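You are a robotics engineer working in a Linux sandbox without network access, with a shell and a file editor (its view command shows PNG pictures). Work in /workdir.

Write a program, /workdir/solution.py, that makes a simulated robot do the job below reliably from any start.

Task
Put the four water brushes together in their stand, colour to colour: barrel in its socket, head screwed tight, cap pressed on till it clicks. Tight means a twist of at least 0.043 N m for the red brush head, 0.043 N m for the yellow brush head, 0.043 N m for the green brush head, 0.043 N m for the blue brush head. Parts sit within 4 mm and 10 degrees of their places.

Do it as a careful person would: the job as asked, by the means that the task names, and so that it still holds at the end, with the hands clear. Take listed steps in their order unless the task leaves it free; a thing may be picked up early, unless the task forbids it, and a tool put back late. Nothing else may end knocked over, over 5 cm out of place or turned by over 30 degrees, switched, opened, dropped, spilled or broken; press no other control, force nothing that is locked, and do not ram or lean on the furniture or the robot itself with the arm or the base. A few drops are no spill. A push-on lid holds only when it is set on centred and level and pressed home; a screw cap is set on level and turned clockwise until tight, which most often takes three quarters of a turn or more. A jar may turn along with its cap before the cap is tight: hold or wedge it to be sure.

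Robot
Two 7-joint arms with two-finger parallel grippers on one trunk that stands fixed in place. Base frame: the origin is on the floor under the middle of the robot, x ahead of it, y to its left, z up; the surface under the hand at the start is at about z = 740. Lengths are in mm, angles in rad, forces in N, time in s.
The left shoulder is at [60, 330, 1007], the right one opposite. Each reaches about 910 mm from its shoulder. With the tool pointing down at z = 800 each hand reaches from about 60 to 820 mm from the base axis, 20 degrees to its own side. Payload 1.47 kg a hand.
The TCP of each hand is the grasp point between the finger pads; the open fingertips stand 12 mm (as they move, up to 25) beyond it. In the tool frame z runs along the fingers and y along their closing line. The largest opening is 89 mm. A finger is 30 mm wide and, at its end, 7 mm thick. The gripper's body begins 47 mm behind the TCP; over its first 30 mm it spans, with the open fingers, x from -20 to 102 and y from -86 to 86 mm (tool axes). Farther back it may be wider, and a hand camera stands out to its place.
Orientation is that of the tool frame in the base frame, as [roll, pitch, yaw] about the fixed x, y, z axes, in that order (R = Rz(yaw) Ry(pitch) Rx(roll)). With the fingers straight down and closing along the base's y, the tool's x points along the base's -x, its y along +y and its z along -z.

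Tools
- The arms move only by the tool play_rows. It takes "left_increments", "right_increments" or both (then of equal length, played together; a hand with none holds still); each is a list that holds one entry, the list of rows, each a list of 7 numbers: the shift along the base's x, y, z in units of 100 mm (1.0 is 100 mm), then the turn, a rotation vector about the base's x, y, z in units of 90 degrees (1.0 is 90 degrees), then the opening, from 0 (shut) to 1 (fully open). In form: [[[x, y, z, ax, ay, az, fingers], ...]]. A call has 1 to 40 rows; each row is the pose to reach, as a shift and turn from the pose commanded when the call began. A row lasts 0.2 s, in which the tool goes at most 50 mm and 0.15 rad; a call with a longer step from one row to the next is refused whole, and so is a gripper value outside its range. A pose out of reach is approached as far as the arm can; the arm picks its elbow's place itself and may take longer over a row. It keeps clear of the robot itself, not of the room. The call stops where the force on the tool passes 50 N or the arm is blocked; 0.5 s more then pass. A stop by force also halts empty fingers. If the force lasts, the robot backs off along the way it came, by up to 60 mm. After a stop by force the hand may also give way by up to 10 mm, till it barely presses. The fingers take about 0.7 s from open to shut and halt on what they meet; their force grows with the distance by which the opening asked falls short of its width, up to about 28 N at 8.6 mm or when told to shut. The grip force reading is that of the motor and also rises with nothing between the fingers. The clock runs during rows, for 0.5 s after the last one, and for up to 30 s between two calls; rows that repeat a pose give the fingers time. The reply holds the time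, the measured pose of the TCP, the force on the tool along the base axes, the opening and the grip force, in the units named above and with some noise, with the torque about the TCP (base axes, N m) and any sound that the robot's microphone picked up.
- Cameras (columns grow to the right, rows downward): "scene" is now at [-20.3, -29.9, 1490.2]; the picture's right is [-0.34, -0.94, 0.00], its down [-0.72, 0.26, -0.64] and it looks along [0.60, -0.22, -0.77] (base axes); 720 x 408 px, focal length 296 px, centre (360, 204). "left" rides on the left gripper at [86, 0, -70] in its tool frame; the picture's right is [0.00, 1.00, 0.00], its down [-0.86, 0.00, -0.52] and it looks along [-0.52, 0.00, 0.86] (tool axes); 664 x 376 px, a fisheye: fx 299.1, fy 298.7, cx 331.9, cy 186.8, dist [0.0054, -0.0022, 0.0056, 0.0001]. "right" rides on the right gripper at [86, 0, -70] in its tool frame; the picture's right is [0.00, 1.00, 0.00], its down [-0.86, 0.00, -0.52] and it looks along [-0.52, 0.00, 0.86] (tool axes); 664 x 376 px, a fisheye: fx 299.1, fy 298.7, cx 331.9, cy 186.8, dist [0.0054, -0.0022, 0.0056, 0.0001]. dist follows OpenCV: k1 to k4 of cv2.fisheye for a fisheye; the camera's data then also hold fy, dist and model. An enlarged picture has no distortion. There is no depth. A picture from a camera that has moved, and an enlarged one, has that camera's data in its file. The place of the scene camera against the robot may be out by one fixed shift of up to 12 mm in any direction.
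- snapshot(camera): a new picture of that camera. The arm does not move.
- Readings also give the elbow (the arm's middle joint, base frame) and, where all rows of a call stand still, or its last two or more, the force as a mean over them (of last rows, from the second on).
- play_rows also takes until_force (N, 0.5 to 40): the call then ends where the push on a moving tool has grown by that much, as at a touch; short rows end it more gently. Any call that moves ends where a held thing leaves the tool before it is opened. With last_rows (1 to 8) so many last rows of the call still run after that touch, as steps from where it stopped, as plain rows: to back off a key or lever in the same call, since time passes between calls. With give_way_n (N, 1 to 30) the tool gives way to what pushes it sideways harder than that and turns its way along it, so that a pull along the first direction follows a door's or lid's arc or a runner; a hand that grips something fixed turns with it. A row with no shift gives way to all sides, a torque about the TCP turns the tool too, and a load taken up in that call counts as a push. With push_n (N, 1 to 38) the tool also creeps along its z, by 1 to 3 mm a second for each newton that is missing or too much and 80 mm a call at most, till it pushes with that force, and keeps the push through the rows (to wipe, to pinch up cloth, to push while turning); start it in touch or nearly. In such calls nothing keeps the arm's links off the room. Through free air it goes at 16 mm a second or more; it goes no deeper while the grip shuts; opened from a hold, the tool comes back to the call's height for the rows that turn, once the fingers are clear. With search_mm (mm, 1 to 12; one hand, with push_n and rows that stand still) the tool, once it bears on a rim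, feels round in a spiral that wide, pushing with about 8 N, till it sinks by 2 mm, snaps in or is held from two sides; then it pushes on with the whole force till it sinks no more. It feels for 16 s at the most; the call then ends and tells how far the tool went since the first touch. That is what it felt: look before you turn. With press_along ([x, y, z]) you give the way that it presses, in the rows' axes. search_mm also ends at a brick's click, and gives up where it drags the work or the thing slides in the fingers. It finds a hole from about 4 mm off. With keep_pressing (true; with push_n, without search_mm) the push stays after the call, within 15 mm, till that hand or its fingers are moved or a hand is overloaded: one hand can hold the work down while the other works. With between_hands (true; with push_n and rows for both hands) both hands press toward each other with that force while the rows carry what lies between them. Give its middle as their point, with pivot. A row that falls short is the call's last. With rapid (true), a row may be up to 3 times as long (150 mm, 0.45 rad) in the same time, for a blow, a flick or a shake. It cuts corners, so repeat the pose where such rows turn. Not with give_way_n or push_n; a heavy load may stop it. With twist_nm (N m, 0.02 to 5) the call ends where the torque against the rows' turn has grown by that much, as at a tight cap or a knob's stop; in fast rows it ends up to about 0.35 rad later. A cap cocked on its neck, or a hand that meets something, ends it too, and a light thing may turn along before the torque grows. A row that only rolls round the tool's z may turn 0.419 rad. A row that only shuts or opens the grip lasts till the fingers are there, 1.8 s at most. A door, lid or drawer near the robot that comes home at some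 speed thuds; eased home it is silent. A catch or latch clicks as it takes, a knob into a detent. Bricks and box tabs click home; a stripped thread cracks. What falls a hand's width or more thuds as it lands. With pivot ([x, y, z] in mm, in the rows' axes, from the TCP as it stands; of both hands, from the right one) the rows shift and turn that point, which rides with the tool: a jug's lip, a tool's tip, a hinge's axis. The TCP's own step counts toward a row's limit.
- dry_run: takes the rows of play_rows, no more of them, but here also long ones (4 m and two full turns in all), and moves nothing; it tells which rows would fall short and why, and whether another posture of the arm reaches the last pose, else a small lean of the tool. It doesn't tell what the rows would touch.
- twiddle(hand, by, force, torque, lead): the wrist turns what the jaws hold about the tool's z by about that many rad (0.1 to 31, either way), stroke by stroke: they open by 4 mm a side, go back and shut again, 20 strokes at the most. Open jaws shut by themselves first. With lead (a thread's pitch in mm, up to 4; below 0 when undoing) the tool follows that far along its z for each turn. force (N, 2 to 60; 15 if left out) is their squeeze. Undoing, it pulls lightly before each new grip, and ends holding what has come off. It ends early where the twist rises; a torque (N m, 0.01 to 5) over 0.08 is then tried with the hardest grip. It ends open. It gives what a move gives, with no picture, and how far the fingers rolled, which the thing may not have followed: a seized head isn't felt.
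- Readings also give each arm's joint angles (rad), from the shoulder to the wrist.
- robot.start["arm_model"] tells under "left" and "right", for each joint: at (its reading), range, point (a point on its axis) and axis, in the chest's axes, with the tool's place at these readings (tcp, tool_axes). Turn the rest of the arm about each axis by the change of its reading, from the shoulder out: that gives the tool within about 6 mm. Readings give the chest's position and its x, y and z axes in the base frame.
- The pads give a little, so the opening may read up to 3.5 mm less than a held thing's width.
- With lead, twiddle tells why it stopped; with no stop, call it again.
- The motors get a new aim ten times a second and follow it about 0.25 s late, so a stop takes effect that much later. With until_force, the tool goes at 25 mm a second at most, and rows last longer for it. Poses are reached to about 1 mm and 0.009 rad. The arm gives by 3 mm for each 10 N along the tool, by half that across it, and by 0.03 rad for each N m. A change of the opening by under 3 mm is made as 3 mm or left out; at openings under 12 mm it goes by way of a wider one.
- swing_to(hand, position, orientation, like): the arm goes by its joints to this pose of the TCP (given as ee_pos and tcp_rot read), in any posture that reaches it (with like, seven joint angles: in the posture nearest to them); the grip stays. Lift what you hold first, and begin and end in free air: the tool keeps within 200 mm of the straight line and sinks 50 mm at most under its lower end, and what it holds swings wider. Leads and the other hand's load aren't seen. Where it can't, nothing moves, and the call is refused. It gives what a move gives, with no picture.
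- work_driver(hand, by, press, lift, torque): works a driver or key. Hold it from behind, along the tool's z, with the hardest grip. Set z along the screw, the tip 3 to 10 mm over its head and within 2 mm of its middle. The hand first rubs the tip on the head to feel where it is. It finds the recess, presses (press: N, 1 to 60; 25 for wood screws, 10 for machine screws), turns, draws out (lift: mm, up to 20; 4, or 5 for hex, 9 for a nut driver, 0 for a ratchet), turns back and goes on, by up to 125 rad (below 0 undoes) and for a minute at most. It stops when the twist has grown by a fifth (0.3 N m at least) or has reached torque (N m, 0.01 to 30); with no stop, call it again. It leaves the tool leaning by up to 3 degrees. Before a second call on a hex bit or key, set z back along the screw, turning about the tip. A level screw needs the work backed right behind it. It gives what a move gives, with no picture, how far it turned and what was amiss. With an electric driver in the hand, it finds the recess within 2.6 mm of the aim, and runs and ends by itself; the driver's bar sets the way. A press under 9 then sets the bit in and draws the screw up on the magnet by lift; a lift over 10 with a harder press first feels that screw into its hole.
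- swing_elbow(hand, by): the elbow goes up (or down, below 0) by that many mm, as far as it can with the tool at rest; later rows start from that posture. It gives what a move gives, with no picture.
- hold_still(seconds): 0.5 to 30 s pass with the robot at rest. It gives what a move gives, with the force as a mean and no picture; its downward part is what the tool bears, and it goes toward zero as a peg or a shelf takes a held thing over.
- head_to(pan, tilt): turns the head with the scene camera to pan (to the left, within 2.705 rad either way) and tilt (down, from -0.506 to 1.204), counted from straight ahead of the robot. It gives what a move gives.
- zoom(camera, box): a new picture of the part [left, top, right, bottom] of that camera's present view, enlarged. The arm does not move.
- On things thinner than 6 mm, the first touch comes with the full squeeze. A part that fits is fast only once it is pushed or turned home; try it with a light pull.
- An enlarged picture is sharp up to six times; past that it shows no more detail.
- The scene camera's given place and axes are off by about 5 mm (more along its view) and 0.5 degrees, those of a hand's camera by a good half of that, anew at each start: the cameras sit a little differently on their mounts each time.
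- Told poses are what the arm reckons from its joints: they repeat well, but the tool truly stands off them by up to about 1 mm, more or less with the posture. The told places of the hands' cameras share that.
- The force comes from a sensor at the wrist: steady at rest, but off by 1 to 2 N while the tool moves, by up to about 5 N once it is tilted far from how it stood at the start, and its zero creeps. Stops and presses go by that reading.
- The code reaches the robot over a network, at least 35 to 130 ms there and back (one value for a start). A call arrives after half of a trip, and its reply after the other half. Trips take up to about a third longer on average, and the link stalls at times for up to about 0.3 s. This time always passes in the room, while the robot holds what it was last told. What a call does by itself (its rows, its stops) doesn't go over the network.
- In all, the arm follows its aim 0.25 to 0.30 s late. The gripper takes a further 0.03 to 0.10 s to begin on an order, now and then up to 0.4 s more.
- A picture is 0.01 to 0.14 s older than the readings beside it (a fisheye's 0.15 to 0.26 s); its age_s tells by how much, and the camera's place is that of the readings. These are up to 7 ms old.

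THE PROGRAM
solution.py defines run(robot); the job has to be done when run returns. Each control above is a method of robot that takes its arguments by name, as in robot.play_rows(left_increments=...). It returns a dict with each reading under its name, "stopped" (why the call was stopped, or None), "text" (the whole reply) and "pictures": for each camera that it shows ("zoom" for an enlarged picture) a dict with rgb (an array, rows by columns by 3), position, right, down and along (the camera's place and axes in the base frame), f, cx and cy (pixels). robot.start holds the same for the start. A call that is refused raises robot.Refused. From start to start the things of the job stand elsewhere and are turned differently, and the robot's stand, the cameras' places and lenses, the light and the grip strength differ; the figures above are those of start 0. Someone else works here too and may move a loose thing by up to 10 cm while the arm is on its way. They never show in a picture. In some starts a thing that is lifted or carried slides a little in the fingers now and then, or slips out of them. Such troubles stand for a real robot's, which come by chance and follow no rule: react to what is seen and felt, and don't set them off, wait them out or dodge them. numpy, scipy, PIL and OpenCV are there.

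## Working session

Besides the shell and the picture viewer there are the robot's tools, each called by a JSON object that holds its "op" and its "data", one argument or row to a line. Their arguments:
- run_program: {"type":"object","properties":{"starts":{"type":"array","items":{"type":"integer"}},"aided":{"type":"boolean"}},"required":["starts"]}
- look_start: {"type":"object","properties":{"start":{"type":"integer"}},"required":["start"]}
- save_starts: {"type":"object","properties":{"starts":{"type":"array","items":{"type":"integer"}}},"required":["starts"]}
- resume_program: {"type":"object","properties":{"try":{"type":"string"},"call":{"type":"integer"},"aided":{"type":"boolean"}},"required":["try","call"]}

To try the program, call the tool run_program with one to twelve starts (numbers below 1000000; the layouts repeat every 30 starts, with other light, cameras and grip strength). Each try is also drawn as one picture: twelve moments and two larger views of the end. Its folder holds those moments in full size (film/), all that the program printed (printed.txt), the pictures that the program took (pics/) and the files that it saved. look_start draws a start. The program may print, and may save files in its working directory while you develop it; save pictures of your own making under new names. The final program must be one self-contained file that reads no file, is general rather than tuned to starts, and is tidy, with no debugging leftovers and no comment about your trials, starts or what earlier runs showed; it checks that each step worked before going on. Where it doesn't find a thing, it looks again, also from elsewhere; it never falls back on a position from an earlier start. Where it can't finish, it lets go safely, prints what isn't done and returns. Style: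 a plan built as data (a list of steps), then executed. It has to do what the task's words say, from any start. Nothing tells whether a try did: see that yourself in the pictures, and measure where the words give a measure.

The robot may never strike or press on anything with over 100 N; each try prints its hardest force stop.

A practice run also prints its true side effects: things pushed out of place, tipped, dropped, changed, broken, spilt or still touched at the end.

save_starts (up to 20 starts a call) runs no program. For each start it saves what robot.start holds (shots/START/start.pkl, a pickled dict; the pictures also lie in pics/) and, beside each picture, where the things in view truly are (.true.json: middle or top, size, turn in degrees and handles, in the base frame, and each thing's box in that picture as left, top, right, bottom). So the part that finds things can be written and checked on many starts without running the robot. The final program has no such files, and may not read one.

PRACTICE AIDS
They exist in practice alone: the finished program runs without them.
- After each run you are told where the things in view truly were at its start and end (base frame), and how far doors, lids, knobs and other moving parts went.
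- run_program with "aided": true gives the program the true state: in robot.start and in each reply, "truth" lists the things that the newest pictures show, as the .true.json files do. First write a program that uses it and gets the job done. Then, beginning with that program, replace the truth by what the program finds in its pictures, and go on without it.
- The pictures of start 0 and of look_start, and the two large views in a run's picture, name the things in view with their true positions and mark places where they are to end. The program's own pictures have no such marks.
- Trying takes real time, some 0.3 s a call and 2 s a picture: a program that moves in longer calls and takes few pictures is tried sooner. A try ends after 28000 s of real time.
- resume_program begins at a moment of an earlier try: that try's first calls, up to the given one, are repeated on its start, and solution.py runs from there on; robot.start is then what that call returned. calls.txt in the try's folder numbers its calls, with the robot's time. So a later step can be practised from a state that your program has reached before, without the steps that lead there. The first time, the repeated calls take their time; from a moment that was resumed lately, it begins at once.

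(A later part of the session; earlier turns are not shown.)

```bash
cd /workdir && cat src/d_bench.py src/e_arm.py
```

```text
# --------------------------------------------------------------------- parts

Kind = namedtuple("Kind", [
    "body", "white",  # sections of the coloured and of the white solid
    "rods",  # (from, to, radius, spread in x) that cover the part
    "handle", "leans",  # where along it, and at which slants in degrees, it is held for mounting
    "mouth", "rest", "seat"])  # its base's height above the table as it enters, when let go, and when fast
KINDS = {
    "barrel": Kind([(0, 3.5, 3.9, 0.8), (4, 6, 3.9, 0.8), (92, 6, 3.9, 0.8), (96, 4.4, 3.9, 0.8)], [(96, 3.9), (102.7, 3.9)],
                   [(2, 94, 7, 3), (94, 103, 4.3, 0)], (82, 86, 72), (35, 45, 25, 55), 40, 8, 8),
    "head": Kind([(0, 8.3), (2, 8.75), (14.2, 8.75), (15.8, 8.2)], [(15.8, 4.95), (24, 4.95), (33.8, 2.7)],
                 [(0, 16, 8.6, 0), (16, 30, 5, 0), (30, 49, 2.7, 0)], (10, 12, 14), (45, 38, 53, 65), 111, 107.7, 104),
    "cap": Kind([(0, 7.3), (41.9, 7.3), (43.8, 4.8)], [],
                [(0, 44, 7.5, 0)], (28, 20, 36), (35, 45, 25, 15, 55), 153, 120.5, 119)}
LYING = np.array([frame(way, np.cross(way, UP)) for rise in np.radians([0, 20, -20, 45, -45, 85, -85])
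                  for angle in np.linspace(0, 2 * np.pi, int(35 * np.cos(rise) ** 3) + 1, endpoint=False)
                  for way in [heading(angle) * np.cos(rise) + UP * np.sin(rise)]])


class Part:
    """A barrel, head or cap.  Its z runs from the end that goes down in the finished brush."""

    def __init__(self, colour, kind):
        self.colour, self.kind = colour, kind
        body, white, self.rods, self.handle, self.leans, self.mouth, self.rest, self.seat = KINDS[kind]
        self.pieces = [Piece(look, solid(*sections)) for look, sections in ((colour, body), ("white", white)) if sections]
        self.coloured = self.pieces[:1] + [Piece(None, corners) for _, corners in self.pieces[1:]]  # for pale backgrounds
        self.length, self.width = body[-1][0], 2 * sum(self.rods[0][2:])  # of the coloured body
        self.height = self.rods[-1][1]
        self.pose = None  # None while it is held, or its place isn't known
        self.mounted = self.clicked = self.fast = False
        self.missed = False  # it was left in the stand, but not seen there at the last look
        self.fumbles = 0  # failed tries at taking it where it lies

    def __str__(self):
        return f"{self.colour} {self.kind}"

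    def middle(self):
        return apply(self.pose, UP * self.length / 2)

    def blocks(self, matrix):
        return [block(matrix, UP * (low + high) / 2, [spread, 0, (high - low - radius) / 2], radius)
                for low, high, radius, spread in self.rods]

    def balls(self, matrix):
        return np.array([(*apply(matrix, UP * z), radius + spread) for low, high, radius, spread in self.rods
                         for z in np.linspace(low + radius, high - radius / 2, 1 + int((high - low) / radius))])

    def reversed(self, matrix):
        return matrix @ pose(UP * self.length, about(0, np.pi))

    def fit(self, start, views, screens, doubt=0.7):
        """The better fit of the part lying at a pose this way round or the other."""
        fits = [fit(self.pieces, way, views, (6, 6, 6, 0.3, 0.3, 0.01), 5.0, screens, doubt)
                for way in (start, self.reversed(start))]
        merits = [found.agreement + 0.3 * self.whiteness(found.pose, views, screens) for found in fits]
        return fits[int(merits[1] > merits[0] + 0.02)]

    def whiteness(self, matrix, views, screens):
        """Above 0 if the views show white where a pose puts the white end, below 0 if they show something else."""
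        votes = []
        for (_, corners), view in itertools.product(self.pieces[1:], views):
            points = apply(matrix, (corners[::8] + corners.mean(0)) / 2)
            shown = view.shows(points, [*screens, self.blocks(matrix)[0]])
            votes += [*(likeness(view.colours(points), "white") - 0.4)[shown]]
        return sum(votes) / max(len(votes), 12)

    def search(self, views, vote, screens):
        """The best fit of the part wherever it could fill the cells of its colour; None if there are none."""
        half = self.length / 2
        inside = [4.5 * side + UP * z for side in (X, Y, -X, -Y) for z in np.linspace(3 - half, half - 3, 4)]
        probes = [(self.colour, 1, inside), (self.colour, -0.5, np.outer([-half - 9, -half - 5, half + 5, half + 9], UP))]
        probes += [("white", 0.3, np.outer(np.linspace(half + 3, corners[-1, 2] - half - 3, 3), UP))
                   for _, corners in self.pieces[1:]]
        centres = vote.cells[vote.of(self.colour) > 0.6]
        centres = centres[distance(centres, screens) > 4.5] if len(centres) else centres
        fits = []
        for guess in itertools.islice(vote.ranked(centres, LYING, probes, 0.45), 14):
            found = self.fit(guess @ pose(-UP * half), views, screens)
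            fits += [found] if distance(apply(found.pose, UP * half), screens) > 2.5 else []
            if len(fits) >= 4 and best_fit(fits).agreement > 0.65:
                break
        return best_fit(fits + [self.fit(lying(best_fit(fits).pose), views, screens)]) if fits else None


# --------------------------------------------------------------------- bench

STAND_TOP, BOARD_TOP = TABLE + 40, TABLE + 8
SOCKETS = {colour: np.array([along, 6.2, 0]) for colour, along in zip(COLOURS, (-84, -28, 28, 84))}
DOTS = [Piece(colour, solid((0, 8.4)) + socket - 26 * Y) for colour, socket in SOCKETS.items()]
LEVEL = (8, 8, 1, 0.003, 0.003, 0.1)  # slack for things that stand flat
MAP_LOW, MAP_HIGH = (180, -700), (1000, 400)


def lying(matrix):
    """The same place of a part, with its y turned as far down as it goes."""
    return pose(matrix[:3, 3], frame(matrix[:3, 2], np.cross(matrix[:3, 2], UP) + 1e-9))


def rim(half, inset):
    """Points round a rectangle, a little inside it."""
    a, b = np.array(half) - inset
    return np.array([(x, y, 0) for x in np.linspace(-a, a, 8) for y in (-b, b)]
                    + [(x, y, 0) for x in (-a, a) for y in np.linspace(-b, b, 5)[1:-1]])


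def yaws(low, high, step):
    return about(2, np.radians(np.arange(low, high, step)))


def levelled(matrix, height):
    return pose([*matrix[:2, 3], height], frame(UP, matrix[:3, 0]))


def layer(views, height, step, screens=()):
    return Vote(views, [*MAP_LOW, height], [*MAP_HIGH, height], step, screens)


class Bench:
    """What stands on the table and round it."""

    def __init__(self, wall):
        self.wall, here = wall, np.eye(4)
        self.table = block(here, [700, 0, TABLE - 300], [620, 900, 300])
        self.trunk = [block(here, [-80, 0, 900], [0, 0, 650], 70)]
        self.trunk += [block(here, [x, y, 700], [0, 0, 170], 62) for x, y, _ in SHOULDER.values()]
        self.unseen = [block(here, [600, 0, TABLE], [400, 900, 170]), block(here, [1050, 0, TABLE], [180, 900, 280])]
        self.boards, self.cards, self.clutter = [], [], []
        self.stand = None  # the pose of the middle of its top
        self.bare = np.zeros((0, 3))  # places with free table all round
        self.parts = {(colour, kind): Part(colour, kind) for kind in KINDS for colour in COLOURS}

    def stand_blocks(self):
        return [] if self.stand is None else [block(self.stand, -20 * UP, [115, 36, 20])]

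    def supports(self):
        return [self.table, *self.boards, *self.stand_blocks()]

    def loose(self):
        return [part for part in self.parts.values() if not part.mounted and part.pose is not None]

    def part_blocks(self, *without):
        return [one for part in self.parts.values() if part.pose is not None and part not in without
                for one in part.blocks(part.pose)]

    def blocks(self, *without):
        wall = block(np.eye(4), [400, self.wall - 500, 1000], [1500, 500, 1000])
        return [wall, *self.trunk, *self.unseen, *self.cards, *self.clutter, *self.supports(), *self.part_blocks(*without)]

    def screens(self, *without):
        return self.cards + self.stand_blocks() + self.part_blocks(*without)

    def seat(self, part):
        """The part's pose in the finished brush: on the part under it as last measured, else on the stand."""
        seat, under = self.stand @ pose(SOCKETS[part.colour] + UP * (TABLE + part.seat - STAND_TOP)), self.under(part)
        if under and under.mounted:
            seat[:3, 3] = apply(under.pose, UP * (part.rest - under.seat)) + UP * (part.seat - part.rest)
        return seat

    def landmarks(self):
        """The stand's dots and what shows of the parts in it, as pieces in its frame."""
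        return DOTS + [Piece(part.colour, np.maximum(apply(inv(self.stand) @ part.pose, part.pieces[0].corners), [-999, -999, 0]))
                       for part in self.parts.values() if part.mounted]

    def brush(self, part):
        return [other for other in self.parts.values() if other.colour == part.colour]

    def under(self, part):
        """The part that this one goes onto; None for a barrel."""
        return self.parts.get((part.colour, {"head": "barrel", "cap": "head"}.get(part.kind)))

    def move_stand(self, stand):
        stand = levelled(stand, STAND_TOP)
        for part in self.parts.values():
            if part.mounted:
                part.pose = stand @ inv(self.stand) @ part.pose
        self.stand = stand

    def settled(self, part, matrix):
        """A measured pose, raised or lowered a little so that the part rests on what is under it."""
        rings = part.pieces[0].corners.reshape(-1, 48, 3)
        skin = np.concatenate([np.linspace(rings[:-1], rings[1:], 20).reshape(-1, 3), [UP * part.height]])
        gap = distance(apply(matrix, skin), self.supports()).min() - 0.15
        return shifted(matrix, -UP * gap) if abs(gap) < 5 else matrix

    # Mapping from pictures taken high above the table

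    def map(self, views, held=()):
        self.find_stand(views)
        self.find_boards(views)
        floor = layer(views, TABLE, 2.0, self.stand_blocks())
        self.find_wall(floor)
        self.find_cards(views, floor)
        self.find_parts(views, held)
        self.find_clutter(floor)
        self.unseen = []

    def find_stand(self, views):
        vote, first = layer(views, STAND_TOP, 3.0), DOTS[0].corners.mean(0)
        probes = [(look, 0.25, corners[::12] * 0.4 + corners.mean(0) * 0.6 - first) for look, corners in DOTS]
        probes += [("white", 0.5, rim((115, 36), 6) - first)]
        guesses = vote.ranked(vote.cells[vote.of(DOTS[0].look) > 0.2], yaws(0, 360, 1.5), probes, 0.6)
        for guess in itertools.islice(guesses, 3):
            found = fit(DOTS, guess @ pose(-first), views, LEVEL)
            if found.agreement > 0.35:
                return self.move_stand(found.pose)
        raise Trouble("the stand is not to be seen")

    def find_boards(self, views):
        """The long board has a row of pegs, the barrels' board two rails."""
        vote, screens = layer(views, BOARD_TOP, 4.0, self.stand_blocks()), self.stand_blocks()
        pegs = [([x, 0, 0], [0.7, 0.7, 7.5], 3) for x in np.linspace(-164.5, 164.5, 8)]
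        rails = [([0, y, 0], [96, 4, 9], 0) for y in (-26, 26)]
        self.boards = []
        for half, fittings in ((195, 35), pegs), ((110, 65), rails):
            vote.of("board")[distance(vote.cells, self.boards) < 6] = 0
            share = cv2.blur(vote.of("board")[:, :, 0], (half[1] // 2 + 1,) * 2)
            probes = [("board", 1, rim(half, 7)), ("board", -1, rim(half, -7)), ("board", 0.3, rim(half, 20))]
            guesses = vote.ranked(vote.cells[:, :, 0][share > 0.55 * share.max()], yaws(0, 180, 2), probes, 0.5)
            shape = [Piece("board", solid((-6, 0.1, *half), (0, 0.1, *half)))]
            fits = [fit(shape, guess, views, LEVEL, 8.0, screens) for guess in itertools.islice(guesses, 3)]
            if fits and best_fit(fits).agreement > 0.35:
                top = levelled(best_fit(fits).pose, BOARD_TOP)
                self.boards += [block(top, -10 * UP, [*half, 10])] + [block(top, *fitting) for fitting in fittings]

    def find_wall(self, floor):
        """The wall rises just behind the table's edge."""
        ys, wood = floor.cells[0, :, 0, 1], np.median(floor.of("table")[70:270, :, 0], 0)
        steps = np.convolve(wood, np.r_[np.ones(8), -np.ones(8)] / 8, "same") * (np.abs(ys - self.wall) < 25)
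        if steps.max() > 0.3:
            self.wall = ys[np.argmax(steps)] - 2

    def find_cards(self, views, floor):
        """The instruction cards lean back from a foot edge that faces the robot."""
        across = np.linspace(-200, 200, 21)
        probes = [("white", 1, [(x, y, 0) for x in (2, 6, 14) for y in across]),
                  ("table", 1, [(x, y, 0) for x in (-4, -10) for y in across]),
                  ("table", 0.2, [(12, y, 0) for y in (-228, -216, 216, 228)])]
        edge = floor.cells[(floor.of("white") > 0.4) & (np.roll(floor.of("table"), 3, 0) > 0.4)]
        face = [Piece(look, solid((low, 0.1, 0, half), (high, 0.1, 0, half)))
                for look, low, high, half in (("white", 0, 30, 213), (None, 20, 320, 230))]
        lean = pose(4 * UP, about(1, np.radians(35)))
        face = [Piece(look, apply(lean, corners)) for look, corners in face]
        self.cards = []
        for _ in range(2):
            for guess in itertools.islice(floor.ranked(edge, yaws(-10, 10, 0.5), probes, 0.9), 1):
                foot = levelled(fit(face, guess, views, (8, 8, 0.1, 0.001, 0.001, 0.03), 8.0).pose, TABLE)
                self.cards.append(block(foot @ lean, [59, 0, 165], [60, 218, 168]))
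                edge = edge[np.abs(edge[:, 1] - foot[1, 3]) > 400]

    def find_parts(self, views, held):
        wanted = [part for part in self.parts.values() if (part.missed or not part.mounted) and part not in held]
        for part in self.loose():
            part.pose = None
        vote = Vote(views, [*MAP_LOW, TABLE + 4], [*MAP_HIGH, TABLE + 56], 4.0, self.stand_blocks() + self.part_blocks())
        for part in sorted(wanted, key=lambda part: -part.length):
            found = part.search(views, vote, self.screens())
            if found and found.agreement > (0.55 if part.mounted else 0.4):
                part.pose = self.settled(part, found.pose)
                part.mounted = part.clicked = part.fast = part.missed = False

    def find_clutter(self, floor):
        """Box in whatever else hides the table, and note where the table is bare."""
        cells, table = floor.cells[:, :, 0], floor.of("table")[:, :, 0]
        known = hidden(cells, np.array([400, 0, 5000]), self.cards + self.boards) | (cells[..., 1] < self.wall + 15)
        for card in self.cards:
            known |= apply(inv(card.pose), cells)[..., 0] > -55
        known |= distance(cells + 6 * UP, self.boards + self.screens()) < 14
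        other = (table < 0.35) & ~known & (floor.shown.sum(0)[:, :, 0] > 1) & (cells[..., 0] > 300)
        other = cv2.morphologyEx(other.astype(np.uint8), cv2.MORPH_OPEN, np.ones((5, 5)))
        count, labels = cv2.connectedComponents(cv2.morphologyEx(other, cv2.MORPH_CLOSE, np.ones((9, 9))))
        self.clutter = []
        for patch in (labels == label for label in range(1, count)):
            middle, size, angle = cv2.minAreaRect(cells[patch][:, :2].astype(np.float32))
            height = 24 if floor.of("board")[:, :, 0][patch].mean() > 0.5 else 55
            self.clutter.append(block(pose([*middle, TABLE], about(2, np.radians(angle))), 0 * UP,
                                      [size[0] / 2 + 2, size[1] / 2 + 2, height]))
        wood = cv2.morphologyEx((floor.each("table").max(0)[:, :, 0] > 0.4).astype(np.uint8), cv2.MORPH_CLOSE, np.ones((25, 25)))
        inland = cv2.erode(wood, np.ones((65, 65)), borderValue=0) > 0
        self.bare = cells[::10, ::10][inland[::10, ::10]]


# -------------------------------------------------------------------- motion

class Arm:
    """One arm with its gripper and camera; its moves are checked against the bench."""

    def __init__(self, robot, side, bench, gains):
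        self.robot, self.side, self.bench, self.gains = robot, side, bench, gains
        self.other = None
        self.load = None  # the part held
        self.grip = self.first_grip = None  # its pose in the tool frame as last measured, and as it was taken
        self.offset, self.calibrated = np.zeros(3), False  # how far the camera sits from its told place
        self.clicks = 0
        self.random = np.random.default_rng(0)
        self.read(robot.start)
        self.aim, self.opening = self.tool, self.width

    def read(self, reply):
        def reading(name):
            return np.array(reply[f"{self.side}_{name}"])
        self.q = reading("joint angles") * SIGNS[self.side]
        self.tool = pose(reading("ee_pos"), Rotation.from_euler("xyz", reading("tcp_rot")).as_matrix())
        self.width, self.force = min(float(reading("gripper_width")), FULL_OPENING), reading("contact_force")

    def call(self, control, **arguments):
        reply = getattr(self.robot, control)(**arguments)
        self.read(reply)
        self.clicks += "snap" in (reply.get("heard") or "")
        if self.load and (self.width < 7 or "left the tool" in (reply["stopped"] or "")):
            part, self.load, self.aim = self.load, None, self.tool
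            raise Trouble(f"the {part} slipped out of the fingers")
        return reply

    # The camera

    def view(self, picture, past_hand):
        face, tip = self.width / 2, fingertip(self.width)
        screens = [block(self.tool, [0, side * (face + out), tip - back], half, 1.2) for side in (1, -1)
                   for out, back, half in ((5, 20, [15.5, 4.5, 20]), (26, 57, [18, 28, 25]))]
        screens += self.load.blocks(self.tool @ self.grip) if self.load and past_hand else []
        return View(picture, self.gains, self.offset, screens)

    def snapshot(self):
        return self.view(self.robot.snapshot(camera=self.side)["pictures"][self.side], True)

    def zoom(self, point, size, past_hand=True):
        """An enlarged picture that is `size` across at a point."""
        lens, camera = self.robot.start["pictures"][self.side], self.tool @ CAMERA
        local = (point - camera[:3, 3]) @ camera[:3, :3]
        middle = np.array([lens["cx"], lens["cy"]]) + lens["f"] * angle_between(local, UP) * unit(local[:2])
        half = np.clip(lens["f"] * size / 2 / norm(local), 40, 186)
        middle = np.clip(middle, half, np.array(lens["rgb"].shape[1::-1]) - half)
        box = [int(edge) for edge in (*(middle - half), *(middle + half))]
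        return self.view(self.robot.zoom(camera=self.side, box=box)["pictures"]["zoom"], past_hand)

    def look(self, poses, point, size):
        """Enlarged pictures of a point from each of some tool poses."""
        views = []
        for target in poses:
            self.move(target)
            views.append(self.zoom(point, size))
        return views

    def calibrate(self):
        """Learn the camera's true place from how it sees the open fingers."""
        if self.calibrated or self.width < 80:
            return
        view = self.zoom(apply(self.tool, 5 * UP), 135)
        view.screens = []
        found = fit(finger_pieces(self.width), self.tool, [view], (4, 4, 4, 0.002, 0.002, 0.002), doubt=0.01)
        if found.agreement > 0.3:
            self.offset = self.offset + (self.tool[:3, 3] - found.pose[:3, 3]) @ view.axes
            self.calibrated = found.agreement > 0.45

    # What is in the way

    def balls(self):
        hand = hand_balls(self.width)
        return np.concatenate([hand, self.load.balls(self.grip)]) if self.load else hand

    def obstacles(self):
        return self.bench.blocks() + self.other.as_blocks(self.other.q)

    def as_blocks(self, q):
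        middles, radii = arm_balls(self.side, q[None], np.array([(0, 0, -10, 65), (0, 0, -85, 125)]))
        return [Block(pose(middle), np.zeros(3), radius + 15) for middle, radius in zip(middles[0], radii)]

    def strain(self, q, blocks):
        """A cost for each posture: it rises near obstacles and joint limits, and is inf at them."""
        cost = np.full(len(q), np.inf)
        able = np.flatnonzero(joint_room(q) > 0.16)
        if len(able):
            room = clearance(*arm_balls(self.side, q[able]), blocks).min(1)
            tight = np.maximum(0, 0.55 - joint_room(q[able]))
            bent_back = ramp(q[able, 5], 0.4, 0)
            cost[able] = np.where(room > 0, np.maximum(0, 1 - room / 30) ** 2 * 4 + tight ** 2 * 20 + bent_back, np.inf)
        return cost

    def reach(self, poses, blocks, q=None):
        """Postures for the first pose from which the tool can go straight through the others, and their costs."""
        first = q = postures(self.side, poses[0]) if q is None else q
        cost = self.strain(q, blocks)
        for target in poses[1:]:
            able = np.isfinite(cost)
            if not able.any():
                break
            first, before = first[able], q[able]
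            q = follow(self.side, before, target)
            cost = np.maximum(cost[able], self.strain(q, blocks)) + np.nan_to_num(norm(q - before)) ** 2 / 2
        able = np.isfinite(cost)
        return first[able], cost[able]

    def route(self, goal, blocks, tries):
        """Postures joined by free joint lines from here to the goal, grown as two random trees; or None."""
        balls = self.balls()
        ends = clearance(*arm_balls(self.side, np.array([self.q, goal]), balls), blocks)
        needed = np.minimum(ends.min(0) - 2, 14)
        tcps = tool_pose(self.side, np.array([self.q, goal]))[:, :3, 3]
        low, high = ([230, -900, 0], [1000, 350, 1100]) if self.load else ([60, -900, 0], [1000, 600, 1400])
        low, high = np.minimum(low, tcps.min(0) - 20), np.maximum(high, tcps.max(0) + 20)

        def free(start, end):
            line = joint_line(start, end)
            tcp = tool_pose(self.side, line)[:, :3, 3]
            return np.all((low < tcp) & (tcp < high)) and all(
                np.all(clearance(*arm_balls(self.side, line[some], balls), blocks) > needed)
                for some in (slice(None, None, 6), slice(None)))

        if free(self.q, goal):
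            return [goal]
        trees = [[self.q]], [[goal]]
        for attempt in range(tries):
            spread = 0.25 + attempt / tries
            wish = self.q + (goal - self.q) * self.random.uniform(-0.1, 1.1) + self.random.normal(0, spread, 7)
            grown, facing = trees[attempt % 2], trees[1 - attempt % 2]
            branch = min(grown, key=lambda path: norm((path[-1] - wish) * LEVERS))
            wish = branch[-1] + (wish - branch[-1]) * min(1, 0.8 / norm(wish - branch[-1]))
            if joint_room(wish) < 0.16 or not free(branch[-1], wish):
                continue
            grown.append(branch + [wish])
            for partner in sorted(facing, key=lambda path: norm((path[-1] - wish) * LEVERS))[:2]:
                if free(wish, partner[-1]):
                    path = (grown[-1] + partner[::-1])[::-1 if attempt % 2 else 1]
                    short, at = [], 0
                    while at < len(path) - 1:
                        at = next(i for i in range(len(path) - 1, at, -1) if i == at + 1 or free(path[at], path[i]))
                        short.append(path[at])
                    return short
        return None

    # Moves

    def swing(self, goal):
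        """Go along the joint line to a posture, in pieces that the robot takes as they are; tells if it got there."""
        longest = np.inf
        for _ in range(40):
            line = joint_line(self.q, goal)
            tcp = tool_pose(self.side, line)[:, :3, 3]
            end = min(len(line) - 1, longest)
            while end > 1 and (np.abs(line[end] - self.q).max() > 1.9
                               or norm(tcp[:end + 1] - np.linspace(tcp[0], tcp[end], end + 1)).max() > 130
                               or tcp[:end + 1, 2].min() < min(tcp[0, 2], tcp[end, 2]) - 30):
                end = max(1, int(end * 0.7))
            target = tool_pose(self.side, line[end])
            try:
                reply = self.call("swing_to", hand=self.side, position=target[:3, 3].tolist(),
                                  orientation=roll_pitch_yaw(target), like=(line[end] * SIGNS[self.side]).tolist())
            except self.robot.Refused:
                longest = end // 2
                if longest < 3:
                    return False
                continue
            self.aim = self.tool if reply["stopped"] else target
            if reply["stopped"]:
                raise Trouble(f"the {self.side} arm was stopped on its way")
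            if np.abs(self.q - line[end]).max() > 0.5:
                return False
            if end == len(line) - 1:
                return True
        return False

    def travel(self, goals, costs=0.0):
        """Go to one of several postures, preferring near and easy ones."""
        blocks = self.obstacles()
        choice = []
        for q in goals[np.argsort(costs + norm((goals - self.q) * LEVERS) / 700)]:
            if len(choice) < 6 and all(norm(q - taken) > 0.45 for taken in choice):
                choice.append(q)
        for goal, tries in [(q, 0) for q in choice[:2]] + [(q, count) for count in (80, 500) for q in choice]:
            path = self.route(goal, blocks, tries)
            if path and all(self.swing(q) for q in path):
                return
        raise Trouble(f"no free way for the {self.side} arm")

    def glide(self, target, step=20.0, rest=1, **options):
        """Move the tool in a straight line; returns the robot's reply."""
        shift, spin = target[:3, 3] - self.aim[:3, 3], turn_between(self.aim, target)
        count = int(np.clip(np.ceil(max(norm(shift) / step, norm(spin) / 0.12)), 1, 40 - rest))
        rows = [[*map(float, np.r_[shift / 100, spin / (np.pi / 2)] * min(1, row / count)),
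                 float(min(1, self.opening / FULL_OPENING))] for row in range(1, count + rest + 1)]
        reply = self.call("play_rows", **{f"{self.side}_increments": [rows]}, **options)
        if "out of reach" in reply["text"]:
            target = self.tool
        elif reply["stopped"]:
            share = np.clip((self.tool - self.aim)[:3, 3] @ shift / (shift @ shift + 1e-6), 0, 1)
            target = pose(self.aim[:3, 3] + shift * share, turn(spin * share) @ self.aim[:3, :3])
        self.aim = target
        return reply

    def move(self, target, within=2.5, point=(0, 0, 0)):
        """Glide through free air, and take out what the readings show to be left over at a point of the tool."""
        for _ in range(3):
            stopped = self.glide(target)["stopped"]
            error = apply(target, point) - apply(self.tool, point)
            if stopped or norm(error) < within:
                break
            self.aim = shifted(target, -error)
        else:
            self.aim = target
        if stopped or norm(error) > 5:
            raise Trouble(f"the {self.side} hand did not get where it was sent")

    def feel_to(self, target, force=4.0, step=4.0):
        """Move gently and stop at a touch; tells whether the way was free."""
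        return not self.glide(target, step, until_force=force)["stopped"]

    def approach(self, poses):
        """Get to the first pose, in a posture from which the tool can glide on through the others."""
        blocks = self.obstacles()
        near = norm(poses[0][:3, 3] - self.tool[:3, 3]) < 160 and norm(turn_between(self.tool, poses[0])) < 0.8
        goals, costs = self.reach(poses, blocks)
        if (near and room_along([self.tool, poses[0]], self.balls(), blocks) > 5
                and np.any(self.reach([self.tool, *poses], blocks, self.q[None])[1] < costs.min(initial=9) + 1.5)):
            self.move(poses[0])
        else:
            self.travel(goals, costs)

    def set_opening(self, opening):
        self.opening = opening
        self.glide(self.aim, rest=2)

    def park(self):
        if norm(self.tool[:3, 3] - tool_pose(self.side, REST)[:3, 3]) > 30:
            self.travel(np.array([[*REST[:6], roll] for roll in (-1.5, 0, 1.5)]))
```

```bash
cd /workdir && cat src/f_plan.py
```

```text
# ------------------------------------------------------------------ planning

Hold = namedtuple("Hold", "cost risk way tool grip across margin")  # holds with like tool axes have the same `way`
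Pick = namedtuple("Pick", "cost arm hold looks above for_mounting")
Mounting = namedtuple("Mounting", "cost angle entry looks above tool away back side")
PAD_CORNER = 3.4  # radius
MARGINS = {4.5: 0, 2: 1.5, 0.7: 4}  # room on each side of a part in the open fingers, and its cost


def opening_for(hold):
    return hold.across + 3 + 2 * hold.margin


def pad_hold(width, lean, along, depth):
    """The tool's pose in a part's frame with a corner of the pads just past its axis; the stretch that they cover."""
    sine, cosine, past = np.sin(np.radians(lean)), np.cos(np.radians(lean)), depth - PAD_CORNER
    axes = frame(Y * cosine - UP * sine, -Y * sine - UP * cosine)
    tool = pose(along * UP + past * Y - axes @ [PAD_CORNER - 15, 0, fingertip(width) - PAD_CORNER], axes)
    low = along - min((PAD_CORNER + past * cosine) / (sine + 1e-6), PAD_CORNER + (30 - 2 * PAD_CORNER) * cosine)
    return tool, low, along + (PAD_CORNER + past * sine) / cosine


def side_holds(part, place, for_mounting):
    """Ways to take a part by its sides.  Those for mounting leave its base free and in the camera's view."""
    round_part = part.kind != "barrel"
    rolls = range(-180, 180, 30) if abs(place[2, 2]) > 0.8 else [0, 14, -14] if round_part else [0]
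    if for_mounting:
        ends, skews, leans, alongs = [np.eye(4)], [0], part.leans, part.handle
    else:
        ends, leans = [np.eye(4), pose(UP * part.length, about(1, np.pi))], (25, 0, 45)
        skews = [0, 25, -25, 45, -45] if round_part else [0, 12, -12]
        alongs = part.length * np.array([0.6, 0.8, 0.35, 1.0, 0.15]) + 2
    for (i, lean), (j, along), depth in itertools.product(enumerate(leans), enumerate(alongs), (6, 4.5, 3)):
        hold, *stretch = pad_hold(part.width, lean, along, depth)
        low, high = np.clip(stretch, 2, part.length - 2)
        if high - low < 6:
            continue
        for (k, end), roll, skew in itertools.product(enumerate(ends), rolls, skews):
            slant, middle = np.radians(skew), UP * (low + high) / 2
            tool = spun(place, np.radians(roll)) @ end @ pose(middle, about(1, slant)) @ pose(-middle) @ hold
            across = part.width / np.cos(slant) + 26 * abs(np.tan(slant))
            cost, way = 0.3 * (i + j + k) + 4 * abs(tool[2, 1]), (lean, k, roll, skew, j * for_mounting)
            for margin, risk in MARGINS.items():
                risk += 0.3 * (6 - depth) ** 2 + abs(skew) / 9
                yield Hold(cost + risk, risk, way, tool, inv(end @ hold), across, margin)


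def end_holds(part, place):
    """Ways to take a short part end to end, for when something stands along its side."""
    across = part.length + part.width / 2
    for lean, skew, along, depth in itertools.product((25, 45, 12), (90, -90), (1, -1.5, 4), (6, 4.5)):
        hold = pose(UP * part.length / 2, about(1, np.radians(skew))) @ pad_hold(part.length, lean, along, depth)[0]
        tool = place @ hold
        cost = 2.5 + 0.4 * (6 - depth) + 0.2 * abs(along - 1) + 4 * abs(tool[2, 1])
        for margin, risk in MARGINS.items():
            yield Hold(cost + risk, risk, (lean, skew), tool, inv(hold), across, margin)


def holds(part, place, for_mounting):
    found = list(side_holds(part, lying(place), for_mounting))
    if part.kind == "cap" and not for_mounting:
        found += end_holds(part, lying(place))
    return [hold for hold in found if hold.tool[2, 2] < -0.4]


def aimed(tool, point):
    """The tool pitched about its TCP so that the camera looks at a point."""
    for _ in range(3):
        way = apply(inv(tool), point) - CAMERA[:3, 3]
        tool = tool @ pose(axes=about(1, np.arctan2(way[0], way[2]) - np.arctan2(*CAMERA[[0, 2], 2])))
    return tool


class Planner:
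    """Chooses arms, holds and approaches that fit the bench."""

    def __init__(self, bench, arms):
        self.bench, self.arms = bench, arms
        self.random = np.random.default_rng(1)
        self.whim = 0.0  # spread of the chance costs that make a later attempt differ from a failed one

    def reach_cost(self, arm, poses, blocks):
        return arm.reach(poses, blocks + arm.other.as_blocks(REST))[1].min(initial=np.inf)

    def pick(self, part, for_mounting, place=None, extra=(), earlier=None):
        """The best way to take a part, or None; rather one like the `earlier` choice."""
        place = part.pose if place is None else place
        around = [*self.bench.blocks(part), *extra]
        middle = apply(place, UP * part.length / 2)
        near = [one for one in around if distance(middle, [one], 260) < 260]

        def prior(hold):
            turning = 3 * norm(turn_between(earlier.hold.tool, hold.tool)) if earlier else 0
            return hold._replace(cost=hold.cost + turning + self.whim * self.random.random())

        best, tried = None, set()
        for hold in sorted(map(prior, holds(part, place, for_mounting)), key=lambda hold: hold.cost):
            if len(tried) > 40 or best and best.cost < hold.cost + 0.1 * len(tried):
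                break
            if hold.way in tried or not self.hand_fits(hold, near + part.blocks(place), near):
                continue
            tried.add(hold.way)
            above = shifted(hold.tool, 70 * UP)
            views = list(self.looks(hold, middle, part.height, above, near + part.blocks(place)))
            for arm, (cost, looks) in itertools.product(self.arms, views):
                cost += hold.cost + self.reach_cost(arm, [*looks, above, hold.tool], around)
                cost += 2 * bool(earlier and earlier.arm is not arm)
                if for_mounting and cost < (best.cost if best else np.inf):
                    mounting = self.mounting(arm, part, hold.grip, enough=0.5)
                    cost += mounting.cost if mounting else np.inf
                if cost < (best.cost if best else np.inf):
                    best = Pick(cost, arm, hold, looks, above, for_mounting)
        return best

    @staticmethod
    def hand_fits(hold, with_part, without_part):
        """Whether the open hand can come down to a hold and shut there, also if things are a little off."""
        hand = hand_balls(opening_for(hold))
        if room_along([hold.tool], hand, with_part) < 0.2:
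            return False
        ring = [shifted(hold.tool, hold.margin * heading(angle)) for angle in np.arange(6) * np.pi / 3]
        shut = hand_balls(hold.across)
        return (room_along([*ring, hold.tool, shifted(hold.tool, 70 * UP)], hand, with_part) > 0.2
                and room_along([hold.tool], shut, without_part) > 0.2)

    @staticmethod
    def looks(hold, middle, size, above, blocks):
        """Pairs of poses from which to see a part, with their costs: best with the hand turned as it is to take it."""
        lean, hand = np.arctan2(hold.tool[2, 0], -hold.tool[2, 2]), hand_balls(opening_for(hold))
        for pitch in (0, 0.25 - lean) if lean > 0.35 else (0,):
            over = pose(middle, hold.tool[:3, :3] @ about(1, pitch))
            slant = np.clip(lean + pitch, 0.25, 0.6 - size / 400)  # any more, and the fingers hide its near end
            for away, sides in itertools.product((200, 255), ((40, -40), (70, 5), (-70, -5))):
                pair = [over @ pose([away * np.sin(slant), side, -away * np.cos(slant)] - CAMERA[:3, 3]) for side in sides]
                if room_along(pair, hand, blocks) > 10 and room_along([pair[1], above], hand, blocks) > 1:
                    yield abs(pitch), pair
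                    break

    def way_to_seat(self, part, grip, angle, spare):
        """The poses that bring a held part onto its seat, turned by an angle; None if the hand has no room to spare."""
        bench, under = self.bench, self.bench.under(part)
        seat, blocks = spun(bench.seat(part), angle), bench.blocks(part)
        back, side, mouth = -seat[:3, 1], seat[:3, 0], apply(seat, UP * (part.mouth - part.seat))
        tool = shifted(seat, UP * (part.rest - part.seat)) @ inv(grip)
        above, away = shifted(tool, UP * (part.mouth - part.rest + 8)), shifted(tool, 38 * back + 8 * UP)
        sighting = shifted(above, 30 * back + 4 * UP if under else 60 * back + 35 * UP)
        looks = [shifted(sighting, 26 * side), shifted(sighting, -26 * side)]
        entry = aimed(shifted(above, 60 * back + 85 * UP), mouth - 25 * UP * bool(under))
        shut, opened = hand_balls(part.width), hand_balls(part.width + 9)
        if (room_along([above, tool], shut, blocks) < spare - 2 or room_along([tool, away, entry], opened, blocks) < spare - 2
                or room_along([entry, *looks, above], np.concatenate([shut, part.balls(grip)]), blocks) < spare):
            return None
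        cost = max(0, 1 - room_along([entry, *looks, above, tool], opened[opened[:, 3] > 10], blocks) / 20) * 3
        if under:
            mate = mouth + np.array([across * side - down * UP for across in (-12, 0, 12) for down in (5, 20, 40)])
            screens = bench.part_blocks(*bench.brush(part))
            cost += 4 * sum(hidden(mate, (view @ CAMERA)[:3, 3], screens).mean() for view in (*looks, above))
        return Mounting(cost, angle, entry, looks, above, tool, away, back, side)

    def mounting(self, arm, part, grip, enough=0.0):
        """The best way for an arm to bring a held part onto its seat, or None."""
        seat, blocks = self.bench.seat(part), self.bench.blocks(part)
        angles = np.radians(np.arange(0, 360, 15 if self.bench.under(part) else 180))
        outward, best = unit(seat[:3, 3] - SHOULDER[arm.side]), None
        for angle in sorted(angles, key=lambda angle: -spun(seat, angle)[:3, 1] @ outward):
            way = self.way_to_seat(part, grip, angle, 2.5)
            if way:
                cost = way.cost + self.whim * self.random.random()
                cost += self.reach_cost(arm, [way.entry, *way.looks, way.above, way.tool, way.away], blocks)
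                if cost < (best.cost if best else np.inf):
                    best = way._replace(cost=cost)
            if best and best.cost <= enough:
                break
        return best

    def resting_places(self, arm, part):
        """Poses on bare table at which the arm can lay its load down, near ones first, with their costs."""
        bench, hand = self.bench, hand_balls(arm.width + 12)
        blocks = bench.blocks(part)
        spots = bench.bare[distance(bench.bare + 8 * UP, [one for one in blocks if one is not bench.table], 99) > 55]
        costs = norm(spots - [430, -60, TABLE]) + self.random.uniform(0, 100 * self.whim + 1e-3, len(spots))
        costs += 4 * (130 - distance(spots, bench.stand_blocks(), 130))
        while np.any(np.isfinite(costs)):
            spot, options = spots[np.argmin(costs)], []
            costs[norm(spots - spot) < 70] = np.inf
            for angle in np.radians(np.arange(0, 360, 45)):
                place = lying(pose(spot + UP * part.width / 2, frame(heading(angle), UP))) @ pose(-UP * part.length / 2)
                place = bench.settled(part, place)
                path = [shifted(place @ inv(arm.first_grip), UP * height) for height in (80, 3)]
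                if room_along(path, hand, blocks) > 0:
                    options.append((self.reach_cost(arm, path, blocks), place))
            options.sort(key=lambda option: option[0] + option[1][0, 2])  # best with its top toward the robot
            yield from (option for option in options[:2] if option[0] < 4)

    def resting_place(self, arm, part):
        """A place to lay the load down, if possible one from which it is easy to mount; None if there is none."""
        options = []
        for cost, place in itertools.islice(self.resting_places(arm, part), 8):
            pick = self.pick(part, True, place)
            options.append((cost + (pick.cost if pick else 20), place))
            if min(cost for cost, _ in options) < 2 + len(options) / 2:
                break
        return min(options, key=lambda option: option[0], default=(0, None))[1]

    def easiest(self, options, opening, without):
        """Of some paths of the tool with their costs, the one that an arm does best, and that arm; or None."""
        blocks, hand = self.bench.blocks(*without), hand_balls(opening)
        choice = [(cost + self.reach_cost(arm, path, blocks) + (norm((arm.tool - path[0])[:2, 3]) > 200)
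                   + 0.2 * norm(turn_between(arm.tool, path[0])) + self.whim * self.random.random(), arm, path)
                  for cost, path in options if room_along(path, hand, blocks) > 1 for arm in self.arms]
        cost, arm, path = min(choice, key=lambda option: option[0], default=(np.inf, None, None))
        return (arm, path) if np.isfinite(cost) else None

    def nudge(self, part):
        """An arm and its poses to roll a part away from what it lies against, under the shut fingertips; or None."""
        middle, balls = part.middle(), part.balls(part.pose)
        beside = [one for one in self.bench.blocks(part) if one.pose[2, 3] + one.half[2] + one.radius > middle[2] - 3]

        def room(shift):
            return clearance(balls[:, :3] + shift, balls[:, 3], beside).min()

        rise = apply(part.pose, part.pieces[0].corners)[:, 2].max() - middle[2] + fingertip(0)
        lengthwise, options = np.arctan2(part.pose[1, 2], part.pose[0, 2]), []
        for angle in np.radians(np.arange(0, 360, 45)):
            way = heading(lengthwise + angle)
            gain = min(room(10 * way), room(20 * way)) - room(0)
            if room(0) > 14 or gain < 4:
                continue
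            for ahead, facing, lean in itertools.product((0, 4, 8), (1, -1), (0, 0.25, 0.45)):
                tilt = turn(np.cross(UP, way) * lean)
                low = pose(middle + tilt @ (rise * UP + ahead * way), tilt @ frame(-UP, facing * way))
                end = shifted(low, (26 - 2 * ahead) * unit(way + tilt @ way))
                options.append((abs(np.cos(angle)) - gain / 3 + ahead / 5 + 3 * lean, [shifted(low, 90 * UP), low, end]))
        return self.easiest(options, 0, [part])

    def overhead(self, point, opening, roll, without):
        """An arm and its poses, high and low, to work straight down on a point and roll there; or None."""
        options = []
        for angle in np.radians(np.arange(0, 360, 20)):
            low = pose(point, frame(-UP, heading(angle)))
            rolled = [spun(low, share * roll) for share in ((0.25, 0.5, 0.75, 1) if roll else ())]
            options.append((0, [pose([*point[:2], TABLE + 235], low[:3, :3]), low, *rolled]))
        return self.easiest(options, opening, without)
```

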